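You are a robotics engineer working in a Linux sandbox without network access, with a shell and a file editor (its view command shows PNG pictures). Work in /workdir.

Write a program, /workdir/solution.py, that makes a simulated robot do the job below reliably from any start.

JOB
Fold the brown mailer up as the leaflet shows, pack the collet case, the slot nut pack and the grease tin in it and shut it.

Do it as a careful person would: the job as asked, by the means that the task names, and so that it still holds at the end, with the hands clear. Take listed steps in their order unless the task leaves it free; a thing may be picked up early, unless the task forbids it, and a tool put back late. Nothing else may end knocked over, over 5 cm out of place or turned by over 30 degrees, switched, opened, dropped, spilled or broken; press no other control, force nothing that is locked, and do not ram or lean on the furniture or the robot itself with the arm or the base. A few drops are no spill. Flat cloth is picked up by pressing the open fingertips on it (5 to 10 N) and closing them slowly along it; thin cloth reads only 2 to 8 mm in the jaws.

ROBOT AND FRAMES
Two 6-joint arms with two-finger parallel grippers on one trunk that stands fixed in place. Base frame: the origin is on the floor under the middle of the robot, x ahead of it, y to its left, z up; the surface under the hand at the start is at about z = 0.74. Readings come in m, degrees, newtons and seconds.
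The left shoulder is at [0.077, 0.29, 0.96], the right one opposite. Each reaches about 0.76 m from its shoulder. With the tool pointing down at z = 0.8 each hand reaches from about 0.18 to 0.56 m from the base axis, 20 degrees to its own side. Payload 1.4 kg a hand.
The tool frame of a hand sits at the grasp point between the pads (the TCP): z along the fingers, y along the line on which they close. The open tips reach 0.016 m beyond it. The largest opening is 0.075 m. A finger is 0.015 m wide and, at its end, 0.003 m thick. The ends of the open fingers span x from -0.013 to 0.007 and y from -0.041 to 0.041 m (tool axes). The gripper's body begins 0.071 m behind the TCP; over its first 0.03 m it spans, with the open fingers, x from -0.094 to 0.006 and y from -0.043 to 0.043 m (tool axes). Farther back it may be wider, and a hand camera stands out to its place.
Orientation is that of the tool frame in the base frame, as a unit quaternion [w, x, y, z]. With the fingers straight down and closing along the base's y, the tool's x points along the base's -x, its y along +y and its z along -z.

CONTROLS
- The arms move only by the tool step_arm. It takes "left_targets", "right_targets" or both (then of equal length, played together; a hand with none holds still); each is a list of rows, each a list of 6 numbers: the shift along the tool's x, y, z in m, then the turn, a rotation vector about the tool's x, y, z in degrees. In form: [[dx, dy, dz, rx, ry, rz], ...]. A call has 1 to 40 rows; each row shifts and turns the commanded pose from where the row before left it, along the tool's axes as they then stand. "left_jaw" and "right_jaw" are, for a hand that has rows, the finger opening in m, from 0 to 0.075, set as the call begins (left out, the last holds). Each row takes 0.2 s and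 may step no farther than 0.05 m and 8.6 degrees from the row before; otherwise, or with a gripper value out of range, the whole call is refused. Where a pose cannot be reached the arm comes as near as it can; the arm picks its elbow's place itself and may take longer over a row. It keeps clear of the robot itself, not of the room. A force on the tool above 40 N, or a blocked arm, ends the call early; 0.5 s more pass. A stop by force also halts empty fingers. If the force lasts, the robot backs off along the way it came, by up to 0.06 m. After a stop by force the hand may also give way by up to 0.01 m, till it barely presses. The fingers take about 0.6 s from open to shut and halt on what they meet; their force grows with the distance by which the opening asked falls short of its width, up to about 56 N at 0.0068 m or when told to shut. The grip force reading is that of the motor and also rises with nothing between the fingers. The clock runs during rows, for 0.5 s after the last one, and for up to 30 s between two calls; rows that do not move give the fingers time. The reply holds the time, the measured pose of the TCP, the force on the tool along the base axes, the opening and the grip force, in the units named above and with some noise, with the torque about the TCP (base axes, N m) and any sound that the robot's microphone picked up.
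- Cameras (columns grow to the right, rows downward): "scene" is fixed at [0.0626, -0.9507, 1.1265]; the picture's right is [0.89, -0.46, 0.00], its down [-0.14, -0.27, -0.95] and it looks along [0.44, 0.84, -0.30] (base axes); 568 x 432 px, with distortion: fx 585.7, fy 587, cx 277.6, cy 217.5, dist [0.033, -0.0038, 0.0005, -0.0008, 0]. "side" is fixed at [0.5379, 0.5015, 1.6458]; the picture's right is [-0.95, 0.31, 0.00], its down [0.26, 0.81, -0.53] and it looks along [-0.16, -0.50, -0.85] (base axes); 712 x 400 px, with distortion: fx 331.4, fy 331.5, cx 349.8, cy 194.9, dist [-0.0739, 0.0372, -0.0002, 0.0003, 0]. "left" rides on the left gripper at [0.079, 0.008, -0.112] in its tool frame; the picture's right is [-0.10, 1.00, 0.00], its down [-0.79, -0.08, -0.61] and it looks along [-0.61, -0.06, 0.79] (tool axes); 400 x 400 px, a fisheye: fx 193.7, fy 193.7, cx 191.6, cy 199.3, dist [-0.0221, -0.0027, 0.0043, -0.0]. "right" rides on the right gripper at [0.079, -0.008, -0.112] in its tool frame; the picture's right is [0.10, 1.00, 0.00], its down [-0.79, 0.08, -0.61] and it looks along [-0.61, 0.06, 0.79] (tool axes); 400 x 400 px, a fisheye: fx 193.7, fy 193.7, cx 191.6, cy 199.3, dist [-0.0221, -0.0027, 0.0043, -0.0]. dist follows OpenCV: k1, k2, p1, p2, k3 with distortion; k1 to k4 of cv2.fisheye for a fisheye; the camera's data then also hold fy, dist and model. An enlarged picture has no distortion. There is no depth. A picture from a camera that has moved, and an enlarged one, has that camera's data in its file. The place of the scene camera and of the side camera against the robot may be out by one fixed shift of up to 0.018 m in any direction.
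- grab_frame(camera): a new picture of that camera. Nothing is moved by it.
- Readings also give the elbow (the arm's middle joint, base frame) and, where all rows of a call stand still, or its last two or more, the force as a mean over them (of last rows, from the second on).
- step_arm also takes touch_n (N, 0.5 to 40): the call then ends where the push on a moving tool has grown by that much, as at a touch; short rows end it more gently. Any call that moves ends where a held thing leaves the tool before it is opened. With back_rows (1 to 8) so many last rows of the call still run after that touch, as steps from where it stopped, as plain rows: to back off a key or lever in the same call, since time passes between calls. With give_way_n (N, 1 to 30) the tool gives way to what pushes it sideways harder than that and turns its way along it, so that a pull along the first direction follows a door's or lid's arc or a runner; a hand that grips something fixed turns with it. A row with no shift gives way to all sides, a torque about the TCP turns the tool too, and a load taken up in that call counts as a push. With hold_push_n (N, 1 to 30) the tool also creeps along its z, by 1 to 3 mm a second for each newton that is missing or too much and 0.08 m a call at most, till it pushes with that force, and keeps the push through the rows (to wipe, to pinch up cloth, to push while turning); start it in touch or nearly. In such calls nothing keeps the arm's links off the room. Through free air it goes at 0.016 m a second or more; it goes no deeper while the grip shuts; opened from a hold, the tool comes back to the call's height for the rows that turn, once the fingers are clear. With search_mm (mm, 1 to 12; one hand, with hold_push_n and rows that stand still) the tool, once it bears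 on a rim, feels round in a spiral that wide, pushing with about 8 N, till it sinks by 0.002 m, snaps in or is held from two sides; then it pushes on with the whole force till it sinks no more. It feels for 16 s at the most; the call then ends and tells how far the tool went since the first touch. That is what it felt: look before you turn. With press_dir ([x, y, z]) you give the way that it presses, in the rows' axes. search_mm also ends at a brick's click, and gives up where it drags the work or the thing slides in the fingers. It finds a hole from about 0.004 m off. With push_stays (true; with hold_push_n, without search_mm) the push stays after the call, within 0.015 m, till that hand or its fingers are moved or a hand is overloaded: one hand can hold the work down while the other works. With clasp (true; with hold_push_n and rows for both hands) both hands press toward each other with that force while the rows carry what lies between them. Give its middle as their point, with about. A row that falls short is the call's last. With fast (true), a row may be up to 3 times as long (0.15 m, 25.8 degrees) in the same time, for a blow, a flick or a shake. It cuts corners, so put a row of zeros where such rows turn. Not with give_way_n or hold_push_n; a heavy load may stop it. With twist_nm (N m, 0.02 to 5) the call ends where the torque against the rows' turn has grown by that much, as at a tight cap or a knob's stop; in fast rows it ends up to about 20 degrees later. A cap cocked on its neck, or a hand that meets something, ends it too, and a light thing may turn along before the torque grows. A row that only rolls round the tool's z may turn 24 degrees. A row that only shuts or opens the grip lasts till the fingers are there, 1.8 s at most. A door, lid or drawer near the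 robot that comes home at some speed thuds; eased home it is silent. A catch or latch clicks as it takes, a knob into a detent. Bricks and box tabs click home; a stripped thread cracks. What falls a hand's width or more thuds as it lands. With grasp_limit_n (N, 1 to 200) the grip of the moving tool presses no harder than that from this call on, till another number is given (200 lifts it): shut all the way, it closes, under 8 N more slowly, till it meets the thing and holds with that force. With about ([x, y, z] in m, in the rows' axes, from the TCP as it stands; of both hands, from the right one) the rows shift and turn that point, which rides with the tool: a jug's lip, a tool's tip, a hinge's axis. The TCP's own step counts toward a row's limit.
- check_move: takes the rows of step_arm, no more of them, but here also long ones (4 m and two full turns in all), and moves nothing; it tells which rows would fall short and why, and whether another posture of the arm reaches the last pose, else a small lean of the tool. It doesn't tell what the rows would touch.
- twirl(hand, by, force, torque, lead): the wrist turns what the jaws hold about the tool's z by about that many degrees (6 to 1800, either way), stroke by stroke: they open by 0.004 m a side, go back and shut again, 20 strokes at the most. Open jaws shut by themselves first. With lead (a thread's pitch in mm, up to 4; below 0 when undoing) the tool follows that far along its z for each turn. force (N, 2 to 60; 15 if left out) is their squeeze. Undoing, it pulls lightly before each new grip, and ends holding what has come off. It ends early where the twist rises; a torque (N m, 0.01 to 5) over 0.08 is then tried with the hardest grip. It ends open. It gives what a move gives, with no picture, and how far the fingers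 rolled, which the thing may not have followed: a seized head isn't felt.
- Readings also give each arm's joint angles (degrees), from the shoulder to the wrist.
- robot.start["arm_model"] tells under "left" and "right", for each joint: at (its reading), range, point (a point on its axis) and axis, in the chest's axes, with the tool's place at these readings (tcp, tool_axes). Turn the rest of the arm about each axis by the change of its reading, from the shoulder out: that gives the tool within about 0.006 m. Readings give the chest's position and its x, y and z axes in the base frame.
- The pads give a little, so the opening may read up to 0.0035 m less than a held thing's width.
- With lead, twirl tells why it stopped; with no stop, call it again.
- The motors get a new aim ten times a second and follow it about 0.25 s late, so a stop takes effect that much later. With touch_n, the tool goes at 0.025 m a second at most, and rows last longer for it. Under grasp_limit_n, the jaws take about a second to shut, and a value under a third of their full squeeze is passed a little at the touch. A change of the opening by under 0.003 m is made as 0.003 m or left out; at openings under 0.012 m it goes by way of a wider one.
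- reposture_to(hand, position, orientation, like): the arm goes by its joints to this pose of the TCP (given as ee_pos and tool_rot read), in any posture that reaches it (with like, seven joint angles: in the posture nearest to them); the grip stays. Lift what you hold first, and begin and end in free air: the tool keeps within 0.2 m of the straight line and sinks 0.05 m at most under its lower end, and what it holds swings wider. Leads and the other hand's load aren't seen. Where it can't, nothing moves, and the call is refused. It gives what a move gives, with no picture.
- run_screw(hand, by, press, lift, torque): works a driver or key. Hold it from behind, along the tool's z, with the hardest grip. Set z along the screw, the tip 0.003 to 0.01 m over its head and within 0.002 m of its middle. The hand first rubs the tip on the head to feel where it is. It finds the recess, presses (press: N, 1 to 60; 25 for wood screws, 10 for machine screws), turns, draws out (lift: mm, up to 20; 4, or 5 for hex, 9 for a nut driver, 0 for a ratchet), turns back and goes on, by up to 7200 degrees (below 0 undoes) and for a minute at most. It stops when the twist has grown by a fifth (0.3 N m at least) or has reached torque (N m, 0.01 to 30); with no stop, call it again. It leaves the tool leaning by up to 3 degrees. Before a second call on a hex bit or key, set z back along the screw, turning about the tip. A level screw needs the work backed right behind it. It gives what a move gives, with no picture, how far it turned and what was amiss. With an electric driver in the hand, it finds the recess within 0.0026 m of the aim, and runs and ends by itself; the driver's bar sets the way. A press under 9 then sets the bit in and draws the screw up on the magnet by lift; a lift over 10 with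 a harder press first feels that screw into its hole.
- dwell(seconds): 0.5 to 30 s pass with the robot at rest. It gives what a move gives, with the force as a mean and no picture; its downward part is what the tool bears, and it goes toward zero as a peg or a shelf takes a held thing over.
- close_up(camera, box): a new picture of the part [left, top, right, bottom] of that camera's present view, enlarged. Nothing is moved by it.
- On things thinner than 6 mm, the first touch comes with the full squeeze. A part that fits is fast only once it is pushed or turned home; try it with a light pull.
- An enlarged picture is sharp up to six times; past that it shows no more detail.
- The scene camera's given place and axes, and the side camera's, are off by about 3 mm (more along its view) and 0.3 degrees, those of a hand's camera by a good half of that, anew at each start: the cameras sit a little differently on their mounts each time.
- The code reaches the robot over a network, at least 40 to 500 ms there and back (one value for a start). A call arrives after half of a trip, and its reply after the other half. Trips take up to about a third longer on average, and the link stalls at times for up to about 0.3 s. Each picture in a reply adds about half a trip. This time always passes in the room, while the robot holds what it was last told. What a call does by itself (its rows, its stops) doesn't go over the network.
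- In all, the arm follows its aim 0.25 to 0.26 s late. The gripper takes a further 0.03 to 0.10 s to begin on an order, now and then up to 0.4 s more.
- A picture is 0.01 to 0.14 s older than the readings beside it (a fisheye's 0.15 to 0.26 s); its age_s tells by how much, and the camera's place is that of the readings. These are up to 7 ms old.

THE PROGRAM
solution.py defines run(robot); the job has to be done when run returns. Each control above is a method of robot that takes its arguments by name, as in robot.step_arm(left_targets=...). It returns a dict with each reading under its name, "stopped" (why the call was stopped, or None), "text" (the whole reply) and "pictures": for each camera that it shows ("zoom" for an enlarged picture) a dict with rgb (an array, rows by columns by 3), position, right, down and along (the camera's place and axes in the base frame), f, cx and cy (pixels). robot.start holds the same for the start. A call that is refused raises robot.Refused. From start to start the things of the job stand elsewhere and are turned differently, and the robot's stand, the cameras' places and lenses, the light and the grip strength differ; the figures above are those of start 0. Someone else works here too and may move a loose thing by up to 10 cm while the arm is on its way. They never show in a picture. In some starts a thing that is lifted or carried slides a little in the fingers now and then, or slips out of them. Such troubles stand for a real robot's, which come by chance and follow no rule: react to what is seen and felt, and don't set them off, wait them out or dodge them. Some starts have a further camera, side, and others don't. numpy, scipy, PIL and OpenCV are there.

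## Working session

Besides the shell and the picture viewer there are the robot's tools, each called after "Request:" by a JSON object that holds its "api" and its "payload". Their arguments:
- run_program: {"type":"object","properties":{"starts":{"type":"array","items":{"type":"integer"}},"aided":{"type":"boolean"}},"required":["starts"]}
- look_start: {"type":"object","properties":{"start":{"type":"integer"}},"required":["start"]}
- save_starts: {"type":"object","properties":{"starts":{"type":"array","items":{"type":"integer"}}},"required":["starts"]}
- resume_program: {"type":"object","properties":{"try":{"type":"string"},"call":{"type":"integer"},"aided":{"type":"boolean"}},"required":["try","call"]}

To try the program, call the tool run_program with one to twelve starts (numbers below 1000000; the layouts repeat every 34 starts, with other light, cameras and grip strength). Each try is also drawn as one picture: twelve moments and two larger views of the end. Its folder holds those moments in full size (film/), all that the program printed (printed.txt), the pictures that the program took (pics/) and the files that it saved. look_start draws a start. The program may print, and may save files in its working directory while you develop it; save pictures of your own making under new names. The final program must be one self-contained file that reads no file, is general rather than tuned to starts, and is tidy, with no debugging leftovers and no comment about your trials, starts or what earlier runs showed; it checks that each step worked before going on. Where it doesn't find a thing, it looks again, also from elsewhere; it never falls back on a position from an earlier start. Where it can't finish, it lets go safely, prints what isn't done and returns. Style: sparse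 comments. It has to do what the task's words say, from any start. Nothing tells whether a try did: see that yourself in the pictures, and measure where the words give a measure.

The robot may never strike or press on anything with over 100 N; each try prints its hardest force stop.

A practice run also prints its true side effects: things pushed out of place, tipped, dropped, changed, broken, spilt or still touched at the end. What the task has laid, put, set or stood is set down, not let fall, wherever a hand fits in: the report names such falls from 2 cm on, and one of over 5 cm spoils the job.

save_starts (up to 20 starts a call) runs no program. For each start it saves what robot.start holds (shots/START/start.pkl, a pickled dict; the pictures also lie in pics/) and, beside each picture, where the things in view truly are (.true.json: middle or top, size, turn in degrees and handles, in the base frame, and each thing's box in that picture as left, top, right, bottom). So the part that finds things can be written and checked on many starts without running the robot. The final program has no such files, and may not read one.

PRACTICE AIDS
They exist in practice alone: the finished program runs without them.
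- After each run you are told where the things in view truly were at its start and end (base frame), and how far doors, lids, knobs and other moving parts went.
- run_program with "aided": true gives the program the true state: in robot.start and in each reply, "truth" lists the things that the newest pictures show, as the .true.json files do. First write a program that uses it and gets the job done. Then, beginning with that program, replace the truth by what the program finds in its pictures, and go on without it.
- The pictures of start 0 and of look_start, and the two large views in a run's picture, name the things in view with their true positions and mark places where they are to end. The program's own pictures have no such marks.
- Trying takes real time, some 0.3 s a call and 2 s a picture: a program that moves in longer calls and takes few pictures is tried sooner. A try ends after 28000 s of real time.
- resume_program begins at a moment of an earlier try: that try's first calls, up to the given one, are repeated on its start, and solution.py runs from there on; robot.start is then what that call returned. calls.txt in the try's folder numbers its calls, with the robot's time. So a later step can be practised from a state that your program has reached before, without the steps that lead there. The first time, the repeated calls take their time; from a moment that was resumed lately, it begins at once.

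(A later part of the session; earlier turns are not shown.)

Request:
{"api": "run_program", "payload": {"starts": [408,411,417,418,419,420,422,423,424,425,426,427], "aided": true}}

```text
start 408: the program ran to its end; ended at 1225 s after 878 calls; force stops 1, the hardest at 40 N; side effects: none; picture: runs/166_start408/film.png
truly, at the start (base frame, m): brown mailer middle [0.486, 0.077, 0.741], turned 42.0 degrees; collet case middle [0.41, -0.392, 0.75], turned -61.0 degrees; brown mailer inside top [0.484, 0.08, 0.743], turned 42.0 degrees; slot nut pack middle [0.381, -0.187, 0.751], turned 89.0 degrees; grease tin middle [0.581, 0.349, 0.749], turned -111.0 degrees; brown mailer left inner wall middle [0.354, -0.043, 0.741], turned to 0.0 degrees (shut 90.0, open 0.0); brown mailer left wall top middle [0.375, -0.024, 0.741], turned to 0.0 degrees (shut 90.0, open 0.0); brown mailer left front ear middle [0.456, -0.058, 0.741], turned to -0.0 degrees (shut 90.0, open 0.0); brown mailer left outer wall middle [0.398, -0.004, 0.741], turned to -0.0 degrees (shut 90.0, open 0.0); brown mailer left back ear middle [0.349, 0.059, 0.741], turned to 0.0 degrees (shut 90.0, open 0.0); brown mailer front wall middle [0.54, 0.018, 0.741], turned to 0.0 degrees (shut 90.0, open 0.0); brown mailer tuck flap middle [0.328, 0.251, 0.741], turned to -0.0 degrees (shut 90.0, open 0.0); brown mailer left lid wing middle [0.303, 0.128, 0.741], turned to 0.0 degrees (shut 90.0, open 0.0); brown mailer right lid wing middle [0.453, 0.264, 0.741], turned to 0.0 degrees (shut 90.0, open 0.0); leaflet middle [0.606, -0.426, 0.873], turned -98.0 degrees; brown mailer back wall middle [0.432, 0.137, 0.741], turned to -0.0 degrees (shut 90.0, open 0.0)
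truly, at the end (base frame, m): brown mailer middle [0.401, 0.049, 0.741], turned -86.0 degrees; collet case middle [0.401, -0.003, 0.753], turned 4.0 degrees; brown mailer inside top [0.405, 0.049, 0.743], turned -86.0 degrees; slot nut pack middle [0.395, 0.106, 0.754], turned -2.0 degrees; grease tin middle [0.39, 0.052, 0.752], turned -111.0 degrees; brown mailer left wall top middle [0.396, 0.139, 0.794], turned to 93.1 degrees (shut 90.0, open 0.0); brown mailer left front ear middle [0.365, 0.137, 0.767], turned to 89.5 degrees (shut 90.0, open 0.0); brown mailer left outer wall middle [0.395, 0.143, 0.768], turned to 89.5 degrees (shut 90.0, open 0.0); brown mailer left lid wing middle [0.397, 0.131, 0.773], turned to 88.7 degrees (shut 90.0, open 0.0); brown mailer left inner wall middle [0.396, 0.135, 0.768], turned to 86.1 degrees (shut 90.0, open 0.0); brown mailer left back ear middle [0.426, 0.141, 0.766], turned to 89.5 degrees (shut 90.0, open 0.0); leaflet middle [0.606, -0.426, 0.873], turned -98.0 degrees; brown mailer right wall top middle [0.407, -0.041, 0.794], turned to 93.4 degrees (shut 90.0, open 0.0); brown mailer right front ear middle [0.376, -0.043, 0.767], turned to 89.5 degrees (shut 90.0, open 0.0); brown mailer right outer wall middle [0.407, -0.044, 0.768], turned to 89.5 degrees (shut 90.0, open 0.0); brown mailer right inner wall middle [0.407, -0.037, 0.768], turned to 85.8 degrees (shut 90.0, open 0.0)
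truly, parts that move: brown mailer left inner wall turns from 90 (shut) to 0 (open) degrees: 0 at the start, -0.1 to 110.5 on the way, 86.1 at the end; brown mailer left wall top turns from 90 (shut) to 0 (open) degrees: 0 at the start, -0.1 to 94.9 on the way, 93.1 at the end; brown mailer left front ear turns from 90 (shut) to 0 (open) degrees: -0 at the start, -4.7 to 146 on the way, 89.5 at the end; brown mailer left outer wall turns from 90 (shut) to 0 (open) degrees: -0 at the start, -0.7 to 90.5 on the way, 89.5 at the end; brown mailer left back ear turns from 90 (shut) to 0 (open) degrees: 0 at the start, -3.3 to 134.1 on the way, 89.5 at the end; brown mailer front wall turns from 90 (shut) to 0 (open) degrees: 0 at the start, 0 to 139.5 on the way, 89.2 at the end; brown mailer tuck flap turns from 90 (shut) to 0 (open) degrees: -0 at the start, -0.1 to 121.9 on the way, 88 at the end; brown mailer left lid wing turns from 90 (shut) to 0 (open) degrees: 0 at the start, -7.5 to 89.9 on the way, 88.7 at the end
shutting the lid: stopped in row 2 (right hand): the force on the tool passed its limit at 40 N (the readings are from after the stop); the commanded pose is now the measured one
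[870] seen [405.4  34.  -88.7] err [  4.4 -15.   -2.4] lid=91/84 topL=93/80 innerL=86/100 topR=93/78 innerR=86/100
== saved z at call 870 t=1216

start 411: the program ran to its end; ended at 1138 s after 783 calls; force stops 0; side effects: none; picture: runs/166_start411/film.png
truly, at the start (base frame, m): brown mailer middle [0.487, -0.063, 0.741], turned -45.0 degrees; collet case middle [0.449, -0.235, 0.75], turned 55.0 degrees; brown mailer inside top [0.49, -0.06, 0.743], turned -45.0 degrees; slot nut pack middle [0.445, -0.448, 0.751], turned 28.0 degrees; grease tin middle [0.465, 0.199, 0.749], turned -141.0 degrees; brown mailer left inner wall middle [0.361, 0.063, 0.741], turned to 0.0 degrees (shut 90.0, open 0.0); brown mailer left front ear middle [0.351, -0.039, 0.741], turned to -0.0 degrees (shut 90.0, open 0.0); brown mailer left wall top middle [0.381, 0.043, 0.741], turned to 0.0 degrees (shut 90.0, open 0.0); brown mailer left outer wall middle [0.402, 0.022, 0.741], turned to -0.0 degrees (shut 90.0, open 0.0); brown mailer front wall middle [0.43, -0.12, 0.741], turned to 0.0 degrees (shut 90.0, open 0.0); brown mailer right front ear middle [0.511, -0.2, 0.741], turned to -0.0 degrees (shut 90.0, open 0.0); brown mailer left back ear middle [0.463, 0.073, 0.741], turned to 0.0 degrees (shut 90.0, open 0.0); brown mailer right outer wall middle [0.572, -0.148, 0.741], turned to -0.0 degrees (shut 90.0, open 0.0); brown mailer back wall middle [0.544, -0.006, 0.741], turned to -0.0 degrees (shut 90.0, open 0.0); brown mailer left lid wing middle [0.529, 0.122, 0.741], turned to 0.0 degrees (shut 90.0, open 0.0); brown mailer right wall top middle [0.593, -0.169, 0.741], turned to 0.0 degrees (shut 90.0, open 0.0)
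truly, at the end (base frame, m): brown mailer middle [0.396, 0.027, 0.741], turned -88.0 degrees; collet case middle [0.397, -0.025, 0.753], turned 3.0 degrees; brown mailer inside top [0.4, 0.027, 0.743], turned -88.0 degrees; slot nut pack middle [0.391, 0.082, 0.754], turned -7.0 degrees; grease tin middle [0.384, 0.03, 0.752], turned -139.0 degrees; brown mailer left wall top middle [0.393, 0.117, 0.794], turned to 93.4 degrees (shut 90.0, open 0.0); brown mailer left front ear middle [0.362, 0.116, 0.767], turned to 89.5 degrees (shut 90.0, open 0.0); brown mailer left outer wall middle [0.393, 0.121, 0.768], turned to 89.5 degrees (shut 90.0, open 0.0); brown mailer left lid wing middle [0.393, 0.11, 0.773], turned to 88.8 degrees (shut 90.0, open 0.0); brown mailer left inner wall middle [0.393, 0.114, 0.768], turned to 85.8 degrees (shut 90.0, open 0.0); brown mailer left back ear middle [0.423, 0.118, 0.766], turned to 89.5 degrees (shut 90.0, open 0.0); brown mailer right wall top middle [0.398, -0.063, 0.794], turned to 93.2 degrees (shut 90.0, open 0.0); brown mailer right front ear middle [0.367, -0.064, 0.767], turned to 89.5 degrees (shut 90.0, open 0.0); brown mailer right outer wall middle [0.398, -0.066, 0.768], turned to 89.5 degrees (shut 90.0, open 0.0); brown mailer right inner wall middle [0.398, -0.059, 0.768], turned to 86.0 degrees (shut 90.0, open 0.0); brown mailer right lid wing middle [0.398, -0.055, 0.773], turned to 88.7 degrees (shut 90.0, open 0.0)
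truly, parts that move: brown mailer left inner wall turns from 90 (shut) to 0 (open) degrees: 0 at the start, -0.1 to 100.9 on the way, 85.8 at the end; brown mailer left front ear turns from 90 (shut) to 0 (open) degrees: -0 at the start, -5.2 to 141.9 on the way, 89.5 at the end; brown mailer left wall top turns from 90 (shut) to 0 (open) degrees: 0 at the start, -0.2 to 94.9 on the way, 93.4 at the end; brown mailer left outer wall turns from 90 (shut) to 0 (open) degrees: -0 at the start, -2.3 to 90.7 on the way, 89.5 at the end; brown mailer front wall turns from 90 (shut) to 0 (open) degrees: 0 at the start, 0 to 139.3 on the way, 89.1 at the end; brown mailer right front ear turns from 90 (shut) to 0 (open) degrees: -0 at the start, -9.7 to 145.9 on the way, 89.5 at the end; brown mailer left back ear turns from 90 (shut) to 0 (open) degrees: 0 at the start, -4.1 to 132.8 on the way, 89.5 at the end; brown mailer right outer wall turns from 90 (shut) to 0 (open) degrees: -0 at the start, -0 to 90.5 on the way, 89.5 at the end
[771] off | 396,27 y-88.2 t0 
[775] seen [397.3  29.9 -87.8] err [1.3 2.9 0.6] lid=91/83 topL=93/79 innerL=86/100 topR=93/80 innerR=86/99
== saved z at call 775 t=1128

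start 417: the program ran to its end; ended at 1026 s after 840 calls; force stops 0; side effects: none; picture: runs/166_start417/film.png
truly, at the start (base frame, m): brown mailer middle [0.358, 0.008, 0.741], turned -91.0 degrees; collet case middle [0.331, -0.247, 0.75], turned 106.0 degrees; brown mailer inside top [0.362, 0.008, 0.743], turned -91.0 degrees; slot nut pack middle [0.457, -0.354, 0.751], turned -76.0 degrees; grease tin middle [0.347, 0.286, 0.749], turned -118.0 degrees; brown mailer front wall middle [0.278, 0.01, 0.741], turned to 0.0 degrees (shut 90.0, open 0.0); brown mailer left front ear middle [0.281, 0.123, 0.741], turned to -0.0 degrees (shut 90.0, open 0.0); brown mailer left outer wall middle [0.361, 0.128, 0.741], turned to -0.0 degrees (shut 90.0, open 0.0); brown mailer left wall top middle [0.361, 0.158, 0.741], turned to 0.0 degrees (shut 90.0, open 0.0); brown mailer left inner wall middle [0.362, 0.187, 0.741], turned to 0.0 degrees (shut 90.0, open 0.0); brown mailer right front ear middle [0.276, -0.104, 0.741], turned to -0.0 degrees (shut 90.0, open 0.0); brown mailer right wall top middle [0.354, -0.142, 0.741], turned to 0.0 degrees (shut 90.0, open 0.0); brown mailer right inner wall middle [0.354, -0.171, 0.741], turned to 0.0 degrees (shut 90.0, open 0.0); brown mailer right outer wall middle [0.355, -0.112, 0.741], turned to -0.0 degrees (shut 90.0, open 0.0); brown mailer back wall middle [0.438, 0.006, 0.741], turned to -0.0 degrees (shut 90.0, open 0.0); brown mailer left back ear middle [0.44, 0.12, 0.741], turned to 0.0 degrees (shut 90.0, open 0.0)
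truly, at the end (base frame, m): brown mailer middle [0.405, 0.035, 0.741], turned -88.0 degrees; collet case middle [0.404, -0.015, 0.753], turned -179.0 degrees; brown mailer inside top [0.409, 0.035, 0.743], turned -88.0 degrees; slot nut pack middle [0.399, 0.089, 0.754], turned -1.0 degrees; grease tin middle [0.394, 0.039, 0.752], turned -113.0 degrees; brown mailer left wall top middle [0.402, 0.125, 0.794], turned to 93.6 degrees (shut 90.0, open 0.0); brown mailer left front ear middle [0.371, 0.124, 0.767], turned to 89.5 degrees (shut 90.0, open 0.0); brown mailer left outer wall middle [0.402, 0.128, 0.768], turned to 89.5 degrees (shut 90.0, open 0.0); brown mailer left lid wing middle [0.402, 0.117, 0.773], turned to 88.7 degrees (shut 90.0, open 0.0); brown mailer left inner wall middle [0.402, 0.121, 0.768], turned to 85.6 degrees (shut 90.0, open 0.0); brown mailer left back ear middle [0.432, 0.126, 0.766], turned to 89.5 degrees (shut 90.0, open 0.0); brown mailer right wall top middle [0.408, -0.055, 0.794], turned to 93.5 degrees (shut 90.0, open 0.0); brown mailer right front ear middle [0.377, -0.056, 0.767], turned to 89.5 degrees (shut 90.0, open 0.0); brown mailer right outer wall middle [0.408, -0.059, 0.768], turned to 89.5 degrees (shut 90.0, open 0.0); brown mailer right inner wall middle [0.408, -0.051, 0.768], turned to 85.7 degrees (shut 90.0, open 0.0); brown mailer right lid wing middle [0.407, -0.047, 0.773], turned to 88.7 degrees (shut 90.0, open 0.0)
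truly, parts that move: brown mailer front wall turns from 90 (shut) to 0 (open) degrees: 0 at the start, 0 to 139.1 on the way, 89.1 at the end; brown mailer left front ear turns from 90 (shut) to 0 (open) degrees: -0 at the start, -6.5 to 142.5 on the way, 89.5 at the end; brown mailer left outer wall turns from 90 (shut) to 0 (open) degrees: -0 at the start, -1.4 to 90.7 on the way, 89.5 at the end; brown mailer left wall top turns from 90 (shut) to 0 (open) degrees: 0 at the start, -0.4 to 98.7 on the way, 93.6 at the end; brown mailer left inner wall turns from 90 (shut) to 0 (open) degrees: 0 at the start, -0.3 to 103.5 on the way, 85.6 at the end; brown mailer right front ear turns from 90 (shut) to 0 (open) degrees: -0 at the start, -9.3 to 144 on the way, 89.5 at the end; brown mailer right wall top turns from 90 (shut) to 0 (open) degrees: 0 at the start, -0.4 to 94.9 on the way, 93.5 at the end; brown mailer right inner wall turns from 90 (shut) to 0 (open) degrees: 0 at the start, -0.3 to 109.4 on the way, 85.7 at the end
[828] off | 405,35 y-88.2 t0 
[832] seen [398.1  33.9 -88. ] err [-6.9 -1.1  0.1] lid=91/83 topL=94/79 innerL=86/100 topR=94/80 innerR=86/100
== saved z at call 832 t=1018

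start 418: the program ran to its end; ended at 1022 s after 956 calls; force stops 0; side effects: none; picture: runs/166_start418/film.png
truly, at the start (base frame, m): brown mailer middle [0.462, 0.123, 0.741], turned 64.0 degrees; collet case middle [0.329, -0.218, 0.75], turned -178.0 degrees; brown mailer inside top [0.458, 0.125, 0.743], turned 64.0 degrees; slot nut pack middle [0.427, -0.278, 0.751], turned 33.0 degrees; grease tin middle [0.36, 0.404, 0.749], turned 18.0 degrees; brown mailer lid middle [0.318, 0.192, 0.741], turned to -0.0 degrees (shut 90.0, open 0.0); brown mailer back wall middle [0.389, 0.158, 0.741], turned to -0.0 degrees (shut 90.0, open 0.0); brown mailer right lid wing middle [0.361, 0.284, 0.741], turned to 0.0 degrees (shut 90.0, open 0.0); brown mailer tuck flap middle [0.25, 0.225, 0.741], turned to -0.0 degrees (shut 90.0, open 0.0); brown mailer right back ear middle [0.44, 0.259, 0.741], turned to 0.0 degrees (shut 90.0, open 0.0); brown mailer left lid wing middle [0.273, 0.102, 0.741], turned to 0.0 degrees (shut 90.0, open 0.0); brown mailer left back ear middle [0.341, 0.055, 0.741], turned to 0.0 degrees (shut 90.0, open 0.0); brown mailer right outer wall middle [0.514, 0.231, 0.741], turned to -0.0 degrees (shut 90.0, open 0.0); brown mailer left inner wall middle [0.384, -0.038, 0.741], turned to 0.0 degrees (shut 90.0, open 0.0); brown mailer right wall top middle [0.527, 0.258, 0.741], turned to 0.0 degrees (shut 90.0, open 0.0); brown mailer left wall top middle [0.396, -0.012, 0.741], turned to 0.0 degrees (shut 90.0, open 0.0)
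truly, at the end (base frame, m): brown mailer middle [0.403, 0.033, 0.741], turned -89.0 degrees; collet case middle [0.403, -0.018, 0.753], turned 180.0 degrees; brown mailer inside top [0.407, 0.034, 0.743], turned -89.0 degrees; slot nut pack middle [0.398, 0.079, 0.754], turned 0.0 degrees; grease tin middle [0.394, 0.034, 0.752], turned 28.0 degrees; brown mailer left wall top middle [0.401, 0.124, 0.794], turned to 93.4 degrees (shut 90.0, open 0.0); brown mailer left front ear middle [0.37, 0.123, 0.767], turned to 89.5 degrees (shut 90.0, open 0.0); brown mailer left outer wall middle [0.401, 0.127, 0.768], turned to 89.5 degrees (shut 90.0, open 0.0); brown mailer left lid wing middle [0.401, 0.116, 0.773], turned to 88.7 degrees (shut 90.0, open 0.0); brown mailer left inner wall middle [0.401, 0.12, 0.768], turned to 85.9 degrees (shut 90.0, open 0.0); brown mailer left back ear middle [0.431, 0.124, 0.766], turned to 89.5 degrees (shut 90.0, open 0.0); leaflet middle [0.589, -0.382, 0.873], turned -91.0 degrees; brown mailer right wall top middle [0.405, -0.057, 0.794], turned to 93.6 degrees (shut 90.0, open 0.0); brown mailer right front ear middle [0.374, -0.057, 0.767], turned to 89.5 degrees (shut 90.0, open 0.0); brown mailer right outer wall middle [0.405, -0.06, 0.768], turned to 89.5 degrees (shut 90.0, open 0.0); brown mailer lid middle [0.403, 0.033, 0.792], turned to 91.2 degrees (shut 90.0, open 0.0)
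truly, parts that move: brown mailer lid turns from 90 (shut) to 0 (open) degrees: -0 at the start, -0.7 to 91.2 on the way, 91.2 at the end; brown mailer back wall turns from 90 (shut) to 0 (open) degrees: -0 at the start, -0 to 91.5 on the way, 91.3 at the end; brown mailer right lid wing turns from 90 (shut) to 0 (open) degrees: 0 at the start, 0 to 90.9 on the way, 88.7 at the end; brown mailer tuck flap turns from 90 (shut) to 0 (open) degrees: -0 at the start, -0 to 135.4 on the way, 88.3 at the end; brown mailer right back ear turns from 90 (shut) to 0 (open) degrees: 0 at the start, -4.6 to 137.6 on the way, 89.5 at the end; brown mailer left lid wing turns from 90 (shut) to 0 (open) degrees: 0 at the start, -5.4 to 91.3 on the way, 88.7 at the end; brown mailer left back ear turns from 90 (shut) to 0 (open) degrees: 0 at the start, -4.6 to 132.8 on the way, 89.5 at the end; brown mailer right outer wall turns from 90 (shut) to 0 (open) degrees: -0 at the start, -0.2 to 90.5 on the way, 89.5 at the end
[944] off | 403,33 y-88.8 t0 
[948] seen [399.4  36.4 -87.7] err [-3.6  3.4  1.1] lid=91/83 topL=93/79 innerL=86/100 topR=94/79 innerR=86/100
== saved z at call 948 t=1015

start 419: the program ran to its end; ended at 1066 s after 881 calls; force stops 0; side effects: none; picture: runs/166_start419/film.png
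truly, at the start (base frame, m): brown mailer middle [0.483, -0.013, 0.741], turned 4.0 degrees; collet case middle [0.341, -0.343, 0.75], turned -128.0 degrees; brown mailer inside top [0.483, -0.009, 0.743], turned 4.0 degrees; slot nut pack middle [0.43, -0.34, 0.751], turned 120.0 degrees; grease tin middle [0.393, 0.303, 0.749], turned 60.0 degrees; brown mailer left inner wall middle [0.305, -0.024, 0.741], turned to -0.0 degrees (shut 90.0, open 0.0); brown mailer left wall top middle [0.334, -0.022, 0.741], turned to -0.0 degrees (shut 90.0, open 0.0); brown mailer left back ear middle [0.365, 0.059, 0.741], turned to 0.0 degrees (shut 90.0, open 0.0); brown mailer left outer wall middle [0.364, -0.02, 0.741], turned to -0.0 degrees (shut 90.0, open 0.0); brown mailer left front ear middle [0.375, -0.099, 0.741], turned to -0.0 degrees (shut 90.0, open 0.0); brown mailer left lid wing middle [0.372, 0.141, 0.741], turned to 0.0 degrees (shut 90.0, open 0.0); brown mailer front wall middle [0.488, -0.093, 0.741], turned to 0.0 degrees (shut 90.0, open 0.0); brown mailer back wall middle [0.478, 0.068, 0.741], turned to -0.0 degrees (shut 90.0, open 0.0); brown mailer lid middle [0.473, 0.147, 0.741], turned to -0.0 degrees (shut 90.0, open 0.0); brown mailer tuck flap middle [0.469, 0.222, 0.741], turned to -0.0 degrees (shut 90.0, open 0.0); brown mailer right front ear middle [0.602, -0.084, 0.741], turned to -0.0 degrees (shut 90.0, open 0.0)
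truly, at the end (base frame, m): brown mailer middle [0.401, 0.026, 0.741], turned -87.0 degrees; collet case middle [0.403, -0.025, 0.753], turned -176.0 degrees; brown mailer inside top [0.405, 0.026, 0.743], turned -87.0 degrees; slot nut pack middle [0.394, 0.082, 0.754], turned 176.0 degrees; grease tin middle [0.39, 0.03, 0.752], turned 63.0 degrees; brown mailer left wall top middle [0.397, 0.116, 0.794], turned to 93.2 degrees (shut 90.0, open 0.0); brown mailer left front ear middle [0.366, 0.115, 0.767], turned to 89.5 degrees (shut 90.0, open 0.0); brown mailer left outer wall middle [0.397, 0.12, 0.768], turned to 89.5 degrees (shut 90.0, open 0.0); brown mailer left lid wing middle [0.397, 0.108, 0.773], turned to 88.7 degrees (shut 90.0, open 0.0); brown mailer left inner wall middle [0.397, 0.112, 0.768], turned to 86.1 degrees (shut 90.0, open 0.0); brown mailer left back ear middle [0.427, 0.118, 0.766], turned to 89.5 degrees (shut 90.0, open 0.0); brown mailer right wall top middle [0.406, -0.064, 0.794], turned to 93.4 degrees (shut 90.0, open 0.0); brown mailer right front ear middle [0.375, -0.065, 0.767], turned to 89.5 degrees (shut 90.0, open 0.0); brown mailer right outer wall middle [0.406, -0.067, 0.768], turned to 89.5 degrees (shut 90.0, open 0.0); brown mailer right inner wall middle [0.406, -0.06, 0.768], turned to 85.8 degrees (shut 90.0, open 0.0); brown mailer right lid wing middle [0.406, -0.056, 0.773], turned to 88.7 degrees (shut 90.0, open 0.0)
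truly, parts that move: brown mailer left inner wall turns from 90 (shut) to 0 (open) degrees: -0 at the start, -0.1 to 100.7 on the way, 86.1 at the end; brown mailer left wall top turns from 90 (shut) to 0 (open) degrees: -0 at the start, -0.1 to 98.7 on the way, 93.2 at the end; brown mailer left back ear turns from 90 (shut) to 0 (open) degrees: 0 at the start, -4.2 to 132.8 on the way, 89.5 at the end; brown mailer left outer wall turns from 90 (shut) to 0 (open) degrees: -0 at the start, -4.4 to 90.7 on the way, 89.5 at the end; brown mailer left front ear turns from 90 (shut) to 0 (open) degrees: -0 at the start, -5.9 to 143.5 on the way, 89.5 at the end; brown mailer left lid wing turns from 90 (shut) to 0 (open) degrees: 0 at the start, -6.8 to 91.4 on the way, 88.7 at the end; brown mailer front wall turns from 90 (shut) to 0 (open) degrees: 0 at the start, -0.1 to 139.3 on the way, 89.2 at the end; brown mailer back wall turns from 90 (shut) to 0 (open) degrees: -0 at the start, -0.1 to 91.5 on the way, 91.3 at the end
[869] off | 401,26 y-87.5 t0 
[873] seen [407.9  23.8 -87.5] err [ 6.9 -2.2 -0.2] lid=91/83 topL=93/80 innerL=86/99 topR=93/79 innerR=86/100
== saved z at call 873 t=1059

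start 420: the program ran to its end; ended at 938 s after 787 calls; force stops 0; side effects: none; picture: runs/166_start420/film.png
truly, at the start (base frame, m): brown mailer middle [0.456, 0.07, 0.741], turned -55.0 degrees; collet case middle [0.56, -0.201, 0.75], turned 151.0 degrees; brown mailer inside top [0.459, 0.073, 0.743], turned -55.0 degrees; slot nut pack middle [0.517, -0.304, 0.751], turned -126.0 degrees; grease tin middle [0.515, 0.345, 0.749], turned -48.0 degrees; brown mailer left wall top middle [0.37, 0.193, 0.741], turned to 0.0 degrees (shut 90.0, open 0.0); brown mailer left outer wall middle [0.387, 0.168, 0.741], turned to -0.0 degrees (shut 90.0, open 0.0); brown mailer left inner wall middle [0.353, 0.217, 0.741], turned to 0.0 degrees (shut 90.0, open 0.0); brown mailer left front ear middle [0.326, 0.117, 0.741], turned to -0.0 degrees (shut 90.0, open 0.0); brown mailer left back ear middle [0.455, 0.209, 0.741], turned to 0.0 degrees (shut 90.0, open 0.0); brown mailer front wall middle [0.391, 0.024, 0.741], turned to 0.0 degrees (shut 90.0, open 0.0); brown mailer right front ear middle [0.457, -0.068, 0.741], turned to -0.0 degrees (shut 90.0, open 0.0); brown mailer back wall middle [0.522, 0.117, 0.741], turned to -0.0 degrees (shut 90.0, open 0.0); brown mailer left lid wing middle [0.529, 0.246, 0.741], turned to 0.0 degrees (shut 90.0, open 0.0); brown mailer lid middle [0.586, 0.162, 0.741], turned to -0.0 degrees (shut 90.0, open 0.0); brown mailer right outer wall middle [0.525, -0.028, 0.741], turned to -0.0 degrees (shut 90.0, open 0.0)
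truly, at the end (base frame, m): brown mailer middle [0.399, 0.022, 0.741], turned -87.0 degrees; collet case middle [0.399, -0.029, 0.753], turned -176.0 degrees; brown mailer inside top [0.403, 0.022, 0.743], turned -87.0 degrees; slot nut pack middle [0.39, 0.08, 0.754], turned -177.0 degrees; brown mailer left wall top middle [0.395, 0.112, 0.794], turned to 93.5 degrees (shut 90.0, open 0.0); brown mailer left front ear middle [0.364, 0.111, 0.767], turned to 89.5 degrees (shut 90.0, open 0.0); brown mailer left outer wall middle [0.395, 0.116, 0.768], turned to 89.5 degrees (shut 90.0, open 0.0); brown mailer left lid wing middle [0.395, 0.105, 0.773], turned to 88.7 degrees (shut 90.0, open 0.0); brown mailer left inner wall middle [0.395, 0.109, 0.768], turned to 85.7 degrees (shut 90.0, open 0.0); brown mailer left back ear middle [0.425, 0.114, 0.766], turned to 89.5 degrees (shut 90.0, open 0.0); brown mailer right wall top middle [0.404, -0.068, 0.794], turned to 93.5 degrees (shut 90.0, open 0.0); brown mailer right front ear middle [0.373, -0.069, 0.767], turned to 89.5 degrees (shut 90.0, open 0.0); brown mailer right outer wall middle [0.404, -0.071, 0.768], turned to 89.5 degrees (shut 90.0, open 0.0); brown mailer right inner wall middle [0.404, -0.064, 0.768], turned to 85.7 degrees (shut 90.0, open 0.0); brown mailer right lid wing middle [0.404, -0.06, 0.773], turned to 88.7 degrees (shut 90.0, open 0.0); brown mailer right back ear middle [0.434, -0.066, 0.766], turned to 89.5 degrees (shut 90.0, open 0.0)
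truly, parts that move: brown mailer left wall top turns from 90 (shut) to 0 (open) degrees: 0 at the start, -0.1 to 98.5 on the way, 93.5 at the end; brown mailer left outer wall turns from 90 (shut) to 0 (open) degrees: -0 at the start, -2.5 to 90.7 on the way, 89.5 at the end; brown mailer left inner wall turns from 90 (shut) to 0 (open) degrees: 0 at the start, -0.1 to 109.4 on the way, 85.7 at the end; brown mailer left front ear turns from 90 (shut) to 0 (open) degrees: -0 at the start, -5.8 to 144.2 on the way, 89.5 at the end; brown mailer left back ear turns from 90 (shut) to 0 (open) degrees: 0 at the start, -4.3 to 133.7 on the way, 89.5 at the end; brown mailer front wall turns from 90 (shut) to 0 (open) degrees: 0 at the start, 0 to 139.5 on the way, 89 at the end; brown mailer right front ear turns from 90 (shut) to 0 (open) degrees: -0 at the start, -10 to 143.9 on the way, 89.5 at the end; brown mailer back wall turns from 90 (shut) to 0 (open) degrees: -0 at the start, -0 to 91.5 on the way, 91.4 at the end
[775] off | 399,22 y-87.5 t0 
[779] seen [396.   21.7 -87.3] err [-3.  -0.3 -0.1] lid=91/84 topL=94/80 innerL=86/99 topR=94/79 innerR=86/100
== saved z at call 779 t=931

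start 422: the program ran to its end; ended at 1887 s after 2067 calls; force stops 1, the hardest at 40 N; side effects: none; picture: runs/166_start422/film.png
truly, at the start (base frame, m): brown mailer middle [0.471, 0.086, 0.741], turned -106.0 degrees; collet case middle [0.407, -0.242, 0.75], turned 123.0 degrees; brown mailer inside top [0.474, 0.084, 0.743], turned -106.0 degrees; slot nut pack middle [0.565, -0.134, 0.751], turned -53.0 degrees; grease tin middle [0.515, 0.403, 0.749], turned 63.0 degrees; brown mailer left front ear middle [0.426, 0.216, 0.741], turned to -0.0 degrees (shut 90.0, open 0.0); brown mailer front wall middle [0.393, 0.108, 0.741], turned to 0.0 degrees (shut 90.0, open 0.0); brown mailer right inner wall middle [0.421, -0.087, 0.741], turned to 0.0 degrees (shut 90.0, open 0.0); brown mailer right front ear middle [0.363, -0.002, 0.741], turned to -0.0 degrees (shut 90.0, open 0.0); brown mailer right wall top middle [0.429, -0.059, 0.741], turned to 0.0 degrees (shut 90.0, open 0.0); brown mailer right outer wall middle [0.438, -0.03, 0.741], turned to -0.0 degrees (shut 90.0, open 0.0); brown mailer left outer wall middle [0.504, 0.201, 0.741], turned to -0.0 degrees (shut 90.0, open 0.0); brown mailer left wall top middle [0.512, 0.23, 0.741], turned to 0.0 degrees (shut 90.0, open 0.0); brown mailer left inner wall middle [0.52, 0.258, 0.741], turned to 0.0 degrees (shut 90.0, open 0.0); brown mailer right back ear middle [0.516, -0.045, 0.741], turned to 0.0 degrees (shut 90.0, open 0.0); brown mailer left back ear middle [0.578, 0.173, 0.741], turned to 0.0 degrees (shut 90.0, open 0.0)
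truly, at the end (base frame, m): brown mailer middle [0.39, 0.022, 0.742], turned -90.0 degrees; collet case middle [0.379, -0.551, 0.761], turned -171.0 degrees; brown mailer inside top [0.394, 0.022, 0.743], turned -90.0 degrees; slot nut pack middle [0.389, -0.376, 0.751], turned -1.0 degrees; grease tin middle [0.515, 0.403, 0.749], turned 63.0 degrees; brown mailer left lid wing middle [0.443, 0.124, 0.848], turned to 3.2 degrees (shut 90.0, open 0.0); brown mailer right lid wing middle [0.444, -0.079, 0.848], turned to 0.9 degrees (shut 90.0, open 0.0); brown mailer right wall top middle [0.39, -0.068, 0.794], turned to 95.0 degrees (shut 90.0, open 0.0); brown mailer left wall top middle [0.39, 0.113, 0.794], turned to 95.0 degrees (shut 90.0, open 0.0); brown mailer tuck flap middle [0.445, 0.023, 0.922], turned to 0.1 degrees (shut 90.0, open 0.0); brown mailer left back ear middle [0.42, 0.113, 0.767], turned to 89.5 degrees (shut 90.0, open 0.0); brown mailer right back ear middle [0.42, -0.068, 0.767], turned to 89.5 degrees (shut 90.0, open 0.0); brown mailer right outer wall middle [0.39, -0.071, 0.768], turned to 89.5 degrees (shut 90.0, open 0.0); brown mailer left outer wall middle [0.39, 0.116, 0.768], turned to 89.5 degrees (shut 90.0, open 0.0); brown mailer right inner wall middle [0.39, -0.064, 0.768], turned to 85.5 degrees (shut 90.0, open 0.0); brown mailer left inner wall middle [0.39, 0.109, 0.768], turned to 85.5 degrees (shut 90.0, open 0.0)
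truly, parts that move: brown mailer left front ear turns from 90 (shut) to 0 (open) degrees: -0 at the start, -5.4 to 143.6 on the way, 89.5 at the end; brown mailer front wall turns from 90 (shut) to 0 (open) degrees: 0 at the start, 0 to 139.5 on the way, 89.4 at the end; brown mailer right inner wall turns from 90 (shut) to 0 (open) degrees: 0 at the start, -0.2 to 109.5 on the way, 85.5 at the end; brown mailer right front ear turns from 90 (shut) to 0 (open) degrees: -0 at the start, -10 to 143 on the way, 89.5 at the end; brown mailer right wall top turns from 90 (shut) to 0 (open) degrees: 0 at the start, -0.3 to 95 on the way, 95 at the end; brown mailer right outer wall turns from 90 (shut) to 0 (open) degrees: -0 at the start, -0 to 90.8 on the way, 89.5 at the end; brown mailer left outer wall turns from 90 (shut) to 0 (open) degrees: -0 at the start, -3.2 to 90.6 on the way, 89.5 at the end; brown mailer left wall top turns from 90 (shut) to 0 (open) degrees: 0 at the start, -0.4 to 98.6 on the way, 95 at the end
[2067] seen [385.5  28.9 -88.7] err [-4.5  6.9  1.3] lid=0/4 topL=95/79 innerL=86/100 topR=95/76 innerR=86/101
FAILED Trouble('the collet case is not in the mailer') [('pack', 1896)]
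[2067]  | 390,22 y-90.0 t0

start 423: the program ran to its end; ended at 990 s after 879 calls; force stops 0; side effects: none; picture: runs/166_start423/film.png
truly, at the start (base frame, m): brown mailer middle [0.421, -0.093, 0.741], turned 23.0 degrees; collet case middle [0.416, -0.319, 0.75], turned 101.0 degrees; brown mailer inside top [0.419, -0.089, 0.743], turned 23.0 degrees; slot nut pack middle [0.337, -0.385, 0.751], turned 91.0 degrees; grease tin middle [0.332, 0.259, 0.749], turned 2.0 degrees; brown mailer left lid wing middle [0.265, 0.016, 0.741], turned to 0.0 degrees (shut 90.0, open 0.0); brown mailer left back ear middle [0.286, -0.064, 0.741], turned to 0.0 degrees (shut 90.0, open 0.0); brown mailer lid middle [0.359, 0.054, 0.741], turned to -0.0 degrees (shut 90.0, open 0.0); brown mailer tuck flap middle [0.33, 0.123, 0.741], turned to -0.0 degrees (shut 90.0, open 0.0); brown mailer back wall middle [0.39, -0.019, 0.741], turned to -0.0 degrees (shut 90.0, open 0.0); brown mailer left outer wall middle [0.31, -0.139, 0.741], turned to -0.0 degrees (shut 90.0, open 0.0); brown mailer left front ear middle [0.347, -0.21, 0.741], turned to -0.0 degrees (shut 90.0, open 0.0); brown mailer left wall top middle [0.283, -0.151, 0.741], turned to -0.0 degrees (shut 90.0, open 0.0); brown mailer left inner wall middle [0.256, -0.162, 0.741], turned to -0.0 degrees (shut 90.0, open 0.0); brown mailer right lid wing middle [0.452, 0.094, 0.741], turned to 0.0 degrees (shut 90.0, open 0.0); brown mailer right back ear middle [0.495, 0.024, 0.741], turned to 0.0 degrees (shut 90.0, open 0.0)
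truly, at the end (base frame, m): brown mailer middle [0.405, 0.041, 0.741], turned -87.0 degrees; collet case middle [0.405, -0.011, 0.753], turned -177.0 degrees; brown mailer inside top [0.409, 0.041, 0.743], turned -87.0 degrees; slot nut pack middle [0.396, 0.095, 0.754], turned 177.0 degrees; grease tin middle [0.39, 0.041, 0.752], turned 4.0 degrees; brown mailer left wall top middle [0.4, 0.131, 0.794], turned to 93.4 degrees (shut 90.0, open 0.0); brown mailer left front ear middle [0.369, 0.129, 0.767], turned to 89.5 degrees (shut 90.0, open 0.0); brown mailer left outer wall middle [0.4, 0.134, 0.768], turned to 89.5 degrees (shut 90.0, open 0.0); brown mailer left lid wing middle [0.4, 0.123, 0.773], turned to 88.7 degrees (shut 90.0, open 0.0); brown mailer left inner wall middle [0.4, 0.127, 0.768], turned to 85.9 degrees (shut 90.0, open 0.0); brown mailer left back ear middle [0.43, 0.133, 0.766], turned to 89.5 degrees (shut 90.0, open 0.0); brown mailer right wall top middle [0.41, -0.049, 0.794], turned to 93.4 degrees (shut 90.0, open 0.0); brown mailer right front ear middle [0.379, -0.051, 0.767], turned to 89.5 degrees (shut 90.0, open 0.0); brown mailer right outer wall middle [0.41, -0.052, 0.768], turned to 89.5 degrees (shut 90.0, open 0.0); brown mailer right inner wall middle [0.41, -0.045, 0.768], turned to 85.9 degrees (shut 90.0, open 0.0); brown mailer right lid wing middle [0.409, -0.041, 0.773], turned to 88.7 degrees (shut 90.0, open 0.0)
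truly, parts that move: brown mailer left lid wing turns from 90 (shut) to 0 (open) degrees: 0 at the start, -6.9 to 91.1 on the way, 88.7 at the end; brown mailer left back ear turns from 90 (shut) to 0 (open) degrees: 0 at the start, -4.8 to 134.9 on the way, 89.5 at the end; brown mailer lid turns from 90 (shut) to 0 (open) degrees: -0 at the start, -1.4 to 91.1 on the way, 91.1 at the end; brown mailer tuck flap turns from 90 (shut) to 0 (open) degrees: -0 at the start, -0 to 136.6 on the way, 88.4 at the end; brown mailer back wall turns from 90 (shut) to 0 (open) degrees: -0 at the start, -0 to 91.5 on the way, 91.4 at the end; brown mailer left outer wall turns from 90 (shut) to 0 (open) degrees: -0 at the start, -3.3 to 90.7 on the way, 89.5 at the end; brown mailer left front ear turns from 90 (shut) to 0 (open) degrees: -0 at the start, -5.8 to 141.5 on the way, 89.5 at the end; brown mailer left wall top turns from 90 (shut) to 0 (open) degrees: -0 at the start, -0.1 to 98.8 on the way, 93.4 at the end
[867] off | 405,41 y-86.9 t0 
[871] seen [394.8  34.3 -88.7] err [-10.2  -6.7  -1.7] lid=91/83 topL=93/79 innerL=86/100 topR=93/78 innerR=86/100
== saved z at call 871 t=984

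start 424: the program ran to its end; ended at 1110 s after 850 calls; force stops 0; side effects: none; picture: runs/166_start424/film.png
truly, at the start (base frame, m): brown mailer middle [0.466, 0.047, 0.741], turned -156.0 degrees; collet case middle [0.488, -0.251, 0.75], turned -88.0 degrees; brown mailer inside top [0.468, 0.043, 0.743], turned -156.0 degrees; slot nut pack middle [0.407, -0.245, 0.751], turned 85.0 degrees; grease tin middle [0.347, 0.173, 0.749], turned 97.0 degrees; brown mailer right front ear middle [0.33, 0.073, 0.741], turned to -0.0 degrees (shut 90.0, open 0.0); brown mailer front wall middle [0.433, 0.12, 0.741], turned to 0.0 degrees (shut 90.0, open 0.0); brown mailer right outer wall middle [0.356, -0.002, 0.741], turned to -0.0 degrees (shut 90.0, open 0.0); brown mailer right wall top middle [0.329, -0.014, 0.741], turned to 0.0 degrees (shut 90.0, open 0.0); brown mailer right inner wall middle [0.302, -0.026, 0.741], turned to 0.0 degrees (shut 90.0, open 0.0); brown mailer right back ear middle [0.395, -0.072, 0.741], turned to 0.0 degrees (shut 90.0, open 0.0); brown mailer left front ear middle [0.538, 0.165, 0.741], turned to -0.0 degrees (shut 90.0, open 0.0); brown mailer back wall middle [0.499, -0.027, 0.741], turned to -0.0 degrees (shut 90.0, open 0.0); brown mailer left outer wall middle [0.576, 0.095, 0.741], turned to -0.0 degrees (shut 90.0, open 0.0); leaflet middle [0.645, -0.481, 0.873], turned -89.0 degrees; brown mailer left wall top middle [0.603, 0.108, 0.741], turned to 0.0 degrees (shut 90.0, open 0.0)
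truly, at the end (base frame, m): brown mailer middle [0.403, 0.032, 0.741], turned -87.0 degrees; collet case middle [0.402, -0.021, 0.753], turned -178.0 degrees; brown mailer inside top [0.407, 0.032, 0.743], turned -87.0 degrees; slot nut pack middle [0.398, 0.085, 0.754], turned -6.0 degrees; grease tin middle [0.393, 0.033, 0.752], turned 105.0 degrees; brown mailer left wall top middle [0.399, 0.122, 0.794], turned to 93.5 degrees (shut 90.0, open 0.0); brown mailer left front ear middle [0.368, 0.121, 0.767], turned to 89.5 degrees (shut 90.0, open 0.0); brown mailer left outer wall middle [0.399, 0.126, 0.768], turned to 89.5 degrees (shut 90.0, open 0.0); brown mailer left lid wing middle [0.4, 0.114, 0.773], turned to 88.7 degrees (shut 90.0, open 0.0); brown mailer left inner wall middle [0.399, 0.118, 0.768], turned to 85.8 degrees (shut 90.0, open 0.0); brown mailer left back ear middle [0.429, 0.123, 0.766], turned to 89.5 degrees (shut 90.0, open 0.0); brown mailer right wall top middle [0.407, -0.058, 0.794], turned to 93.3 degrees (shut 90.0, open 0.0); brown mailer right front ear middle [0.376, -0.059, 0.767], turned to 89.5 degrees (shut 90.0, open 0.0); brown mailer right outer wall middle [0.407, -0.061, 0.768], turned to 89.5 degrees (shut 90.0, open 0.0); brown mailer lid middle [0.404, 0.032, 0.792], turned to 91.1 degrees (shut 90.0, open 0.0); brown mailer right inner wall middle [0.407, -0.054, 0.768], turned to 85.9 degrees (shut 90.0, open 0.0)
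truly, parts that move: brown mailer right front ear turns from 90 (shut) to 0 (open) degrees: -0 at the start, -9.6 to 143.9 on the way, 89.5 at the end; brown mailer front wall turns from 90 (shut) to 0 (open) degrees: 0 at the start, -0.1 to 139.3 on the way, 89.1 at the end; brown mailer right outer wall turns from 90 (shut) to 0 (open) degrees: -0 at the start, -0.3 to 90.5 on the way, 89.5 at the end; brown mailer right wall top turns from 90 (shut) to 0 (open) degrees: 0 at the start, 0 to 95 on the way, 93.3 at the end; brown mailer right inner wall turns from 90 (shut) to 0 (open) degrees: 0 at the start, 0 to 108.9 on the way, 85.9 at the end; brown mailer right back ear turns from 90 (shut) to 0 (open) degrees: 0 at the start, -1.2 to 133 on the way, 89.5 at the end; brown mailer left front ear turns from 90 (shut) to 0 (open) degrees: -0 at the start, -4.6 to 142.8 on the way, 89.5 at the end; brown mailer back wall turns from 90 (shut) to 0 (open) degrees: -0 at the start, -0 to 91.5 on the way, 91.4 at the end
[838] off | 403,32 y-87.5 t0 
[842] seen [397.1  34.9 -87.2] err [-5.9  2.9  0.3] lid=91/83 topL=94/80 innerL=86/99 topR=93/78 innerR=86/100
== saved z at call 842 t=1102

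start 425: the program ran to its end; ended at 1205 s after 758 calls; force stops 1, the hardest at 40 N; side effects: none; picture: runs/166_start425/film.png
truly, at the start (base frame, m): brown mailer middle [0.412, 0.118, 0.741], turned -18.0 degrees; collet case middle [0.312, -0.294, 0.75], turned -72.0 degrees; brown mailer inside top [0.414, 0.122, 0.743], turned -18.0 degrees; slot nut pack middle [0.395, -0.338, 0.751], turned -36.0 degrees; grease tin middle [0.286, 0.376, 0.749], turned -42.0 degrees; brown mailer left outer wall middle [0.298, 0.155, 0.741], turned to -0.0 degrees (shut 90.0, open 0.0); brown mailer left front ear middle [0.28, 0.078, 0.741], turned to -0.0 degrees (shut 90.0, open 0.0); brown mailer left wall top middle [0.27, 0.164, 0.741], turned to 0.0 degrees (shut 90.0, open 0.0); brown mailer left inner wall middle [0.242, 0.173, 0.741], turned to 0.0 degrees (shut 90.0, open 0.0); brown mailer front wall middle [0.388, 0.042, 0.741], turned to 0.0 degrees (shut 90.0, open 0.0); brown mailer left back ear middle [0.329, 0.228, 0.741], turned to 0.0 degrees (shut 90.0, open 0.0); brown mailer back wall middle [0.437, 0.195, 0.741], turned to -0.0 degrees (shut 90.0, open 0.0); brown mailer left lid wing middle [0.366, 0.302, 0.741], turned to 0.0 degrees (shut 90.0, open 0.0); brown mailer right front ear middle [0.496, 0.008, 0.741], turned to -0.0 degrees (shut 90.0, open 0.0); brown mailer lid middle [0.462, 0.27, 0.741], turned to -0.0 degrees (shut 90.0, open 0.0); brown mailer right outer wall middle [0.526, 0.081, 0.741], turned to -0.0 degrees (shut 90.0, open 0.0)
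truly, at the end (base frame, m): brown mailer middle [0.393, 0.03, 0.741], turned -85.0 degrees; collet case middle [0.391, -0.019, 0.753], turned 6.0 degrees; brown mailer inside top [0.397, 0.031, 0.743], turned -85.0 degrees; slot nut pack middle [0.382, 0.075, 0.754], turned 5.0 degrees; grease tin middle [0.38, 0.029, 0.752], turned 22.0 degrees; brown mailer left wall top middle [0.385, 0.12, 0.794], turned to 93.4 degrees (shut 90.0, open 0.0); brown mailer left front ear middle [0.355, 0.117, 0.767], turned to 89.5 degrees (shut 90.0, open 0.0); brown mailer left outer wall middle [0.385, 0.124, 0.768], turned to 89.5 degrees (shut 90.0, open 0.0); brown mailer left lid wing middle [0.386, 0.113, 0.773], turned to 88.7 degrees (shut 90.0, open 0.0); brown mailer left inner wall middle [0.386, 0.117, 0.768], turned to 85.8 degrees (shut 90.0, open 0.0); brown mailer left back ear middle [0.415, 0.123, 0.766], turned to 89.5 degrees (shut 90.0, open 0.0); brown mailer right wall top middle [0.401, -0.059, 0.794], turned to 93.6 degrees (shut 90.0, open 0.0); brown mailer right front ear middle [0.371, -0.062, 0.767], turned to 89.5 degrees (shut 90.0, open 0.0); brown mailer right outer wall middle [0.402, -0.063, 0.768], turned to 89.5 degrees (shut 90.0, open 0.0); leaflet middle [0.595, -0.462, 0.873], turned -89.0 degrees; brown mailer right inner wall middle [0.401, -0.056, 0.768], turned to 85.7 degrees (shut 90.0, open 0.0)
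truly, parts that move: brown mailer left outer wall turns from 90 (shut) to 0 (open) degrees: -0 at the start, -2.5 to 90.7 on the way, 89.5 at the end; brown mailer left front ear turns from 90 (shut) to 0 (open) degrees: -0 at the start, -6.4 to 144.8 on the way, 89.5 at the end; brown mailer left wall top turns from 90 (shut) to 0 (open) degrees: 0 at the start, 0 to 98.7 on the way, 93.4 at the end; brown mailer left inner wall turns from 90 (shut) to 0 (open) degrees: 0 at the start, -0.1 to 104.5 on the way, 85.8 at the end; brown mailer front wall turns from 90 (shut) to 0 (open) degrees: 0 at the start, -0.1 to 139.7 on the way, 89.1 at the end; brown mailer left back ear turns from 90 (shut) to 0 (open) degrees: 0 at the start, -3.9 to 136.5 on the way, 89.5 at the end; brown mailer back wall turns from 90 (shut) to 0 (open) degrees: -0 at the start, -0 to 91.5 on the way, 91.3 at the end; brown mailer left lid wing turns from 90 (shut) to 0 (open) degrees: 0 at the start, -6.4 to 90.9 on the way, 88.7 at the end
[746] off | 393,30 y-85.1 t0 
[750] seen [393.6  24.5 -85.5] err [ 0.6 -5.5 -0.7] lid=91/82 topL=93/79 innerL=86/100 topR=94/79 innerR=86/100
== saved z at call 750 t=1194

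start 426: the program ran to its end; ended at 1025 s after 831 calls; force stops 0; side effects: none; picture: runs/166_start426/film.png
truly, at the start (base frame, m): brown mailer middle [0.427, 0.1, 0.741], turned -114.0 degrees; collet case middle [0.368, -0.299, 0.75], turned 88.0 degrees; brown mailer inside top [0.431, 0.098, 0.743], turned -114.0 degrees; slot nut pack middle [0.328, -0.196, 0.751], turned -115.0 degrees; grease tin middle [0.41, 0.361, 0.749], turned 11.0 degrees; brown mailer front wall middle [0.354, 0.132, 0.741], turned to 0.0 degrees (shut 90.0, open 0.0); brown mailer right inner wall middle [0.354, -0.064, 0.741], turned to 0.0 degrees (shut 90.0, open 0.0); brown mailer right wall top middle [0.366, -0.037, 0.741], turned to 0.0 degrees (shut 90.0, open 0.0); brown mailer right front ear middle [0.309, 0.028, 0.741], turned to -0.0 degrees (shut 90.0, open 0.0); brown mailer right outer wall middle [0.378, -0.01, 0.741], turned to -0.0 degrees (shut 90.0, open 0.0); brown mailer left front ear middle [0.401, 0.235, 0.741], turned to -0.0 degrees (shut 90.0, open 0.0); brown mailer right back ear middle [0.453, -0.036, 0.741], turned to 0.0 degrees (shut 90.0, open 0.0); brown mailer left outer wall middle [0.476, 0.209, 0.741], turned to -0.0 degrees (shut 90.0, open 0.0); brown mailer back wall middle [0.501, 0.067, 0.741], turned to -0.0 degrees (shut 90.0, open 0.0); brown mailer left wall top middle [0.488, 0.236, 0.741], turned to 0.0 degrees (shut 90.0, open 0.0); brown mailer right lid wing middle [0.532, -0.058, 0.741], turned to 0.0 degrees (shut 90.0, open 0.0)
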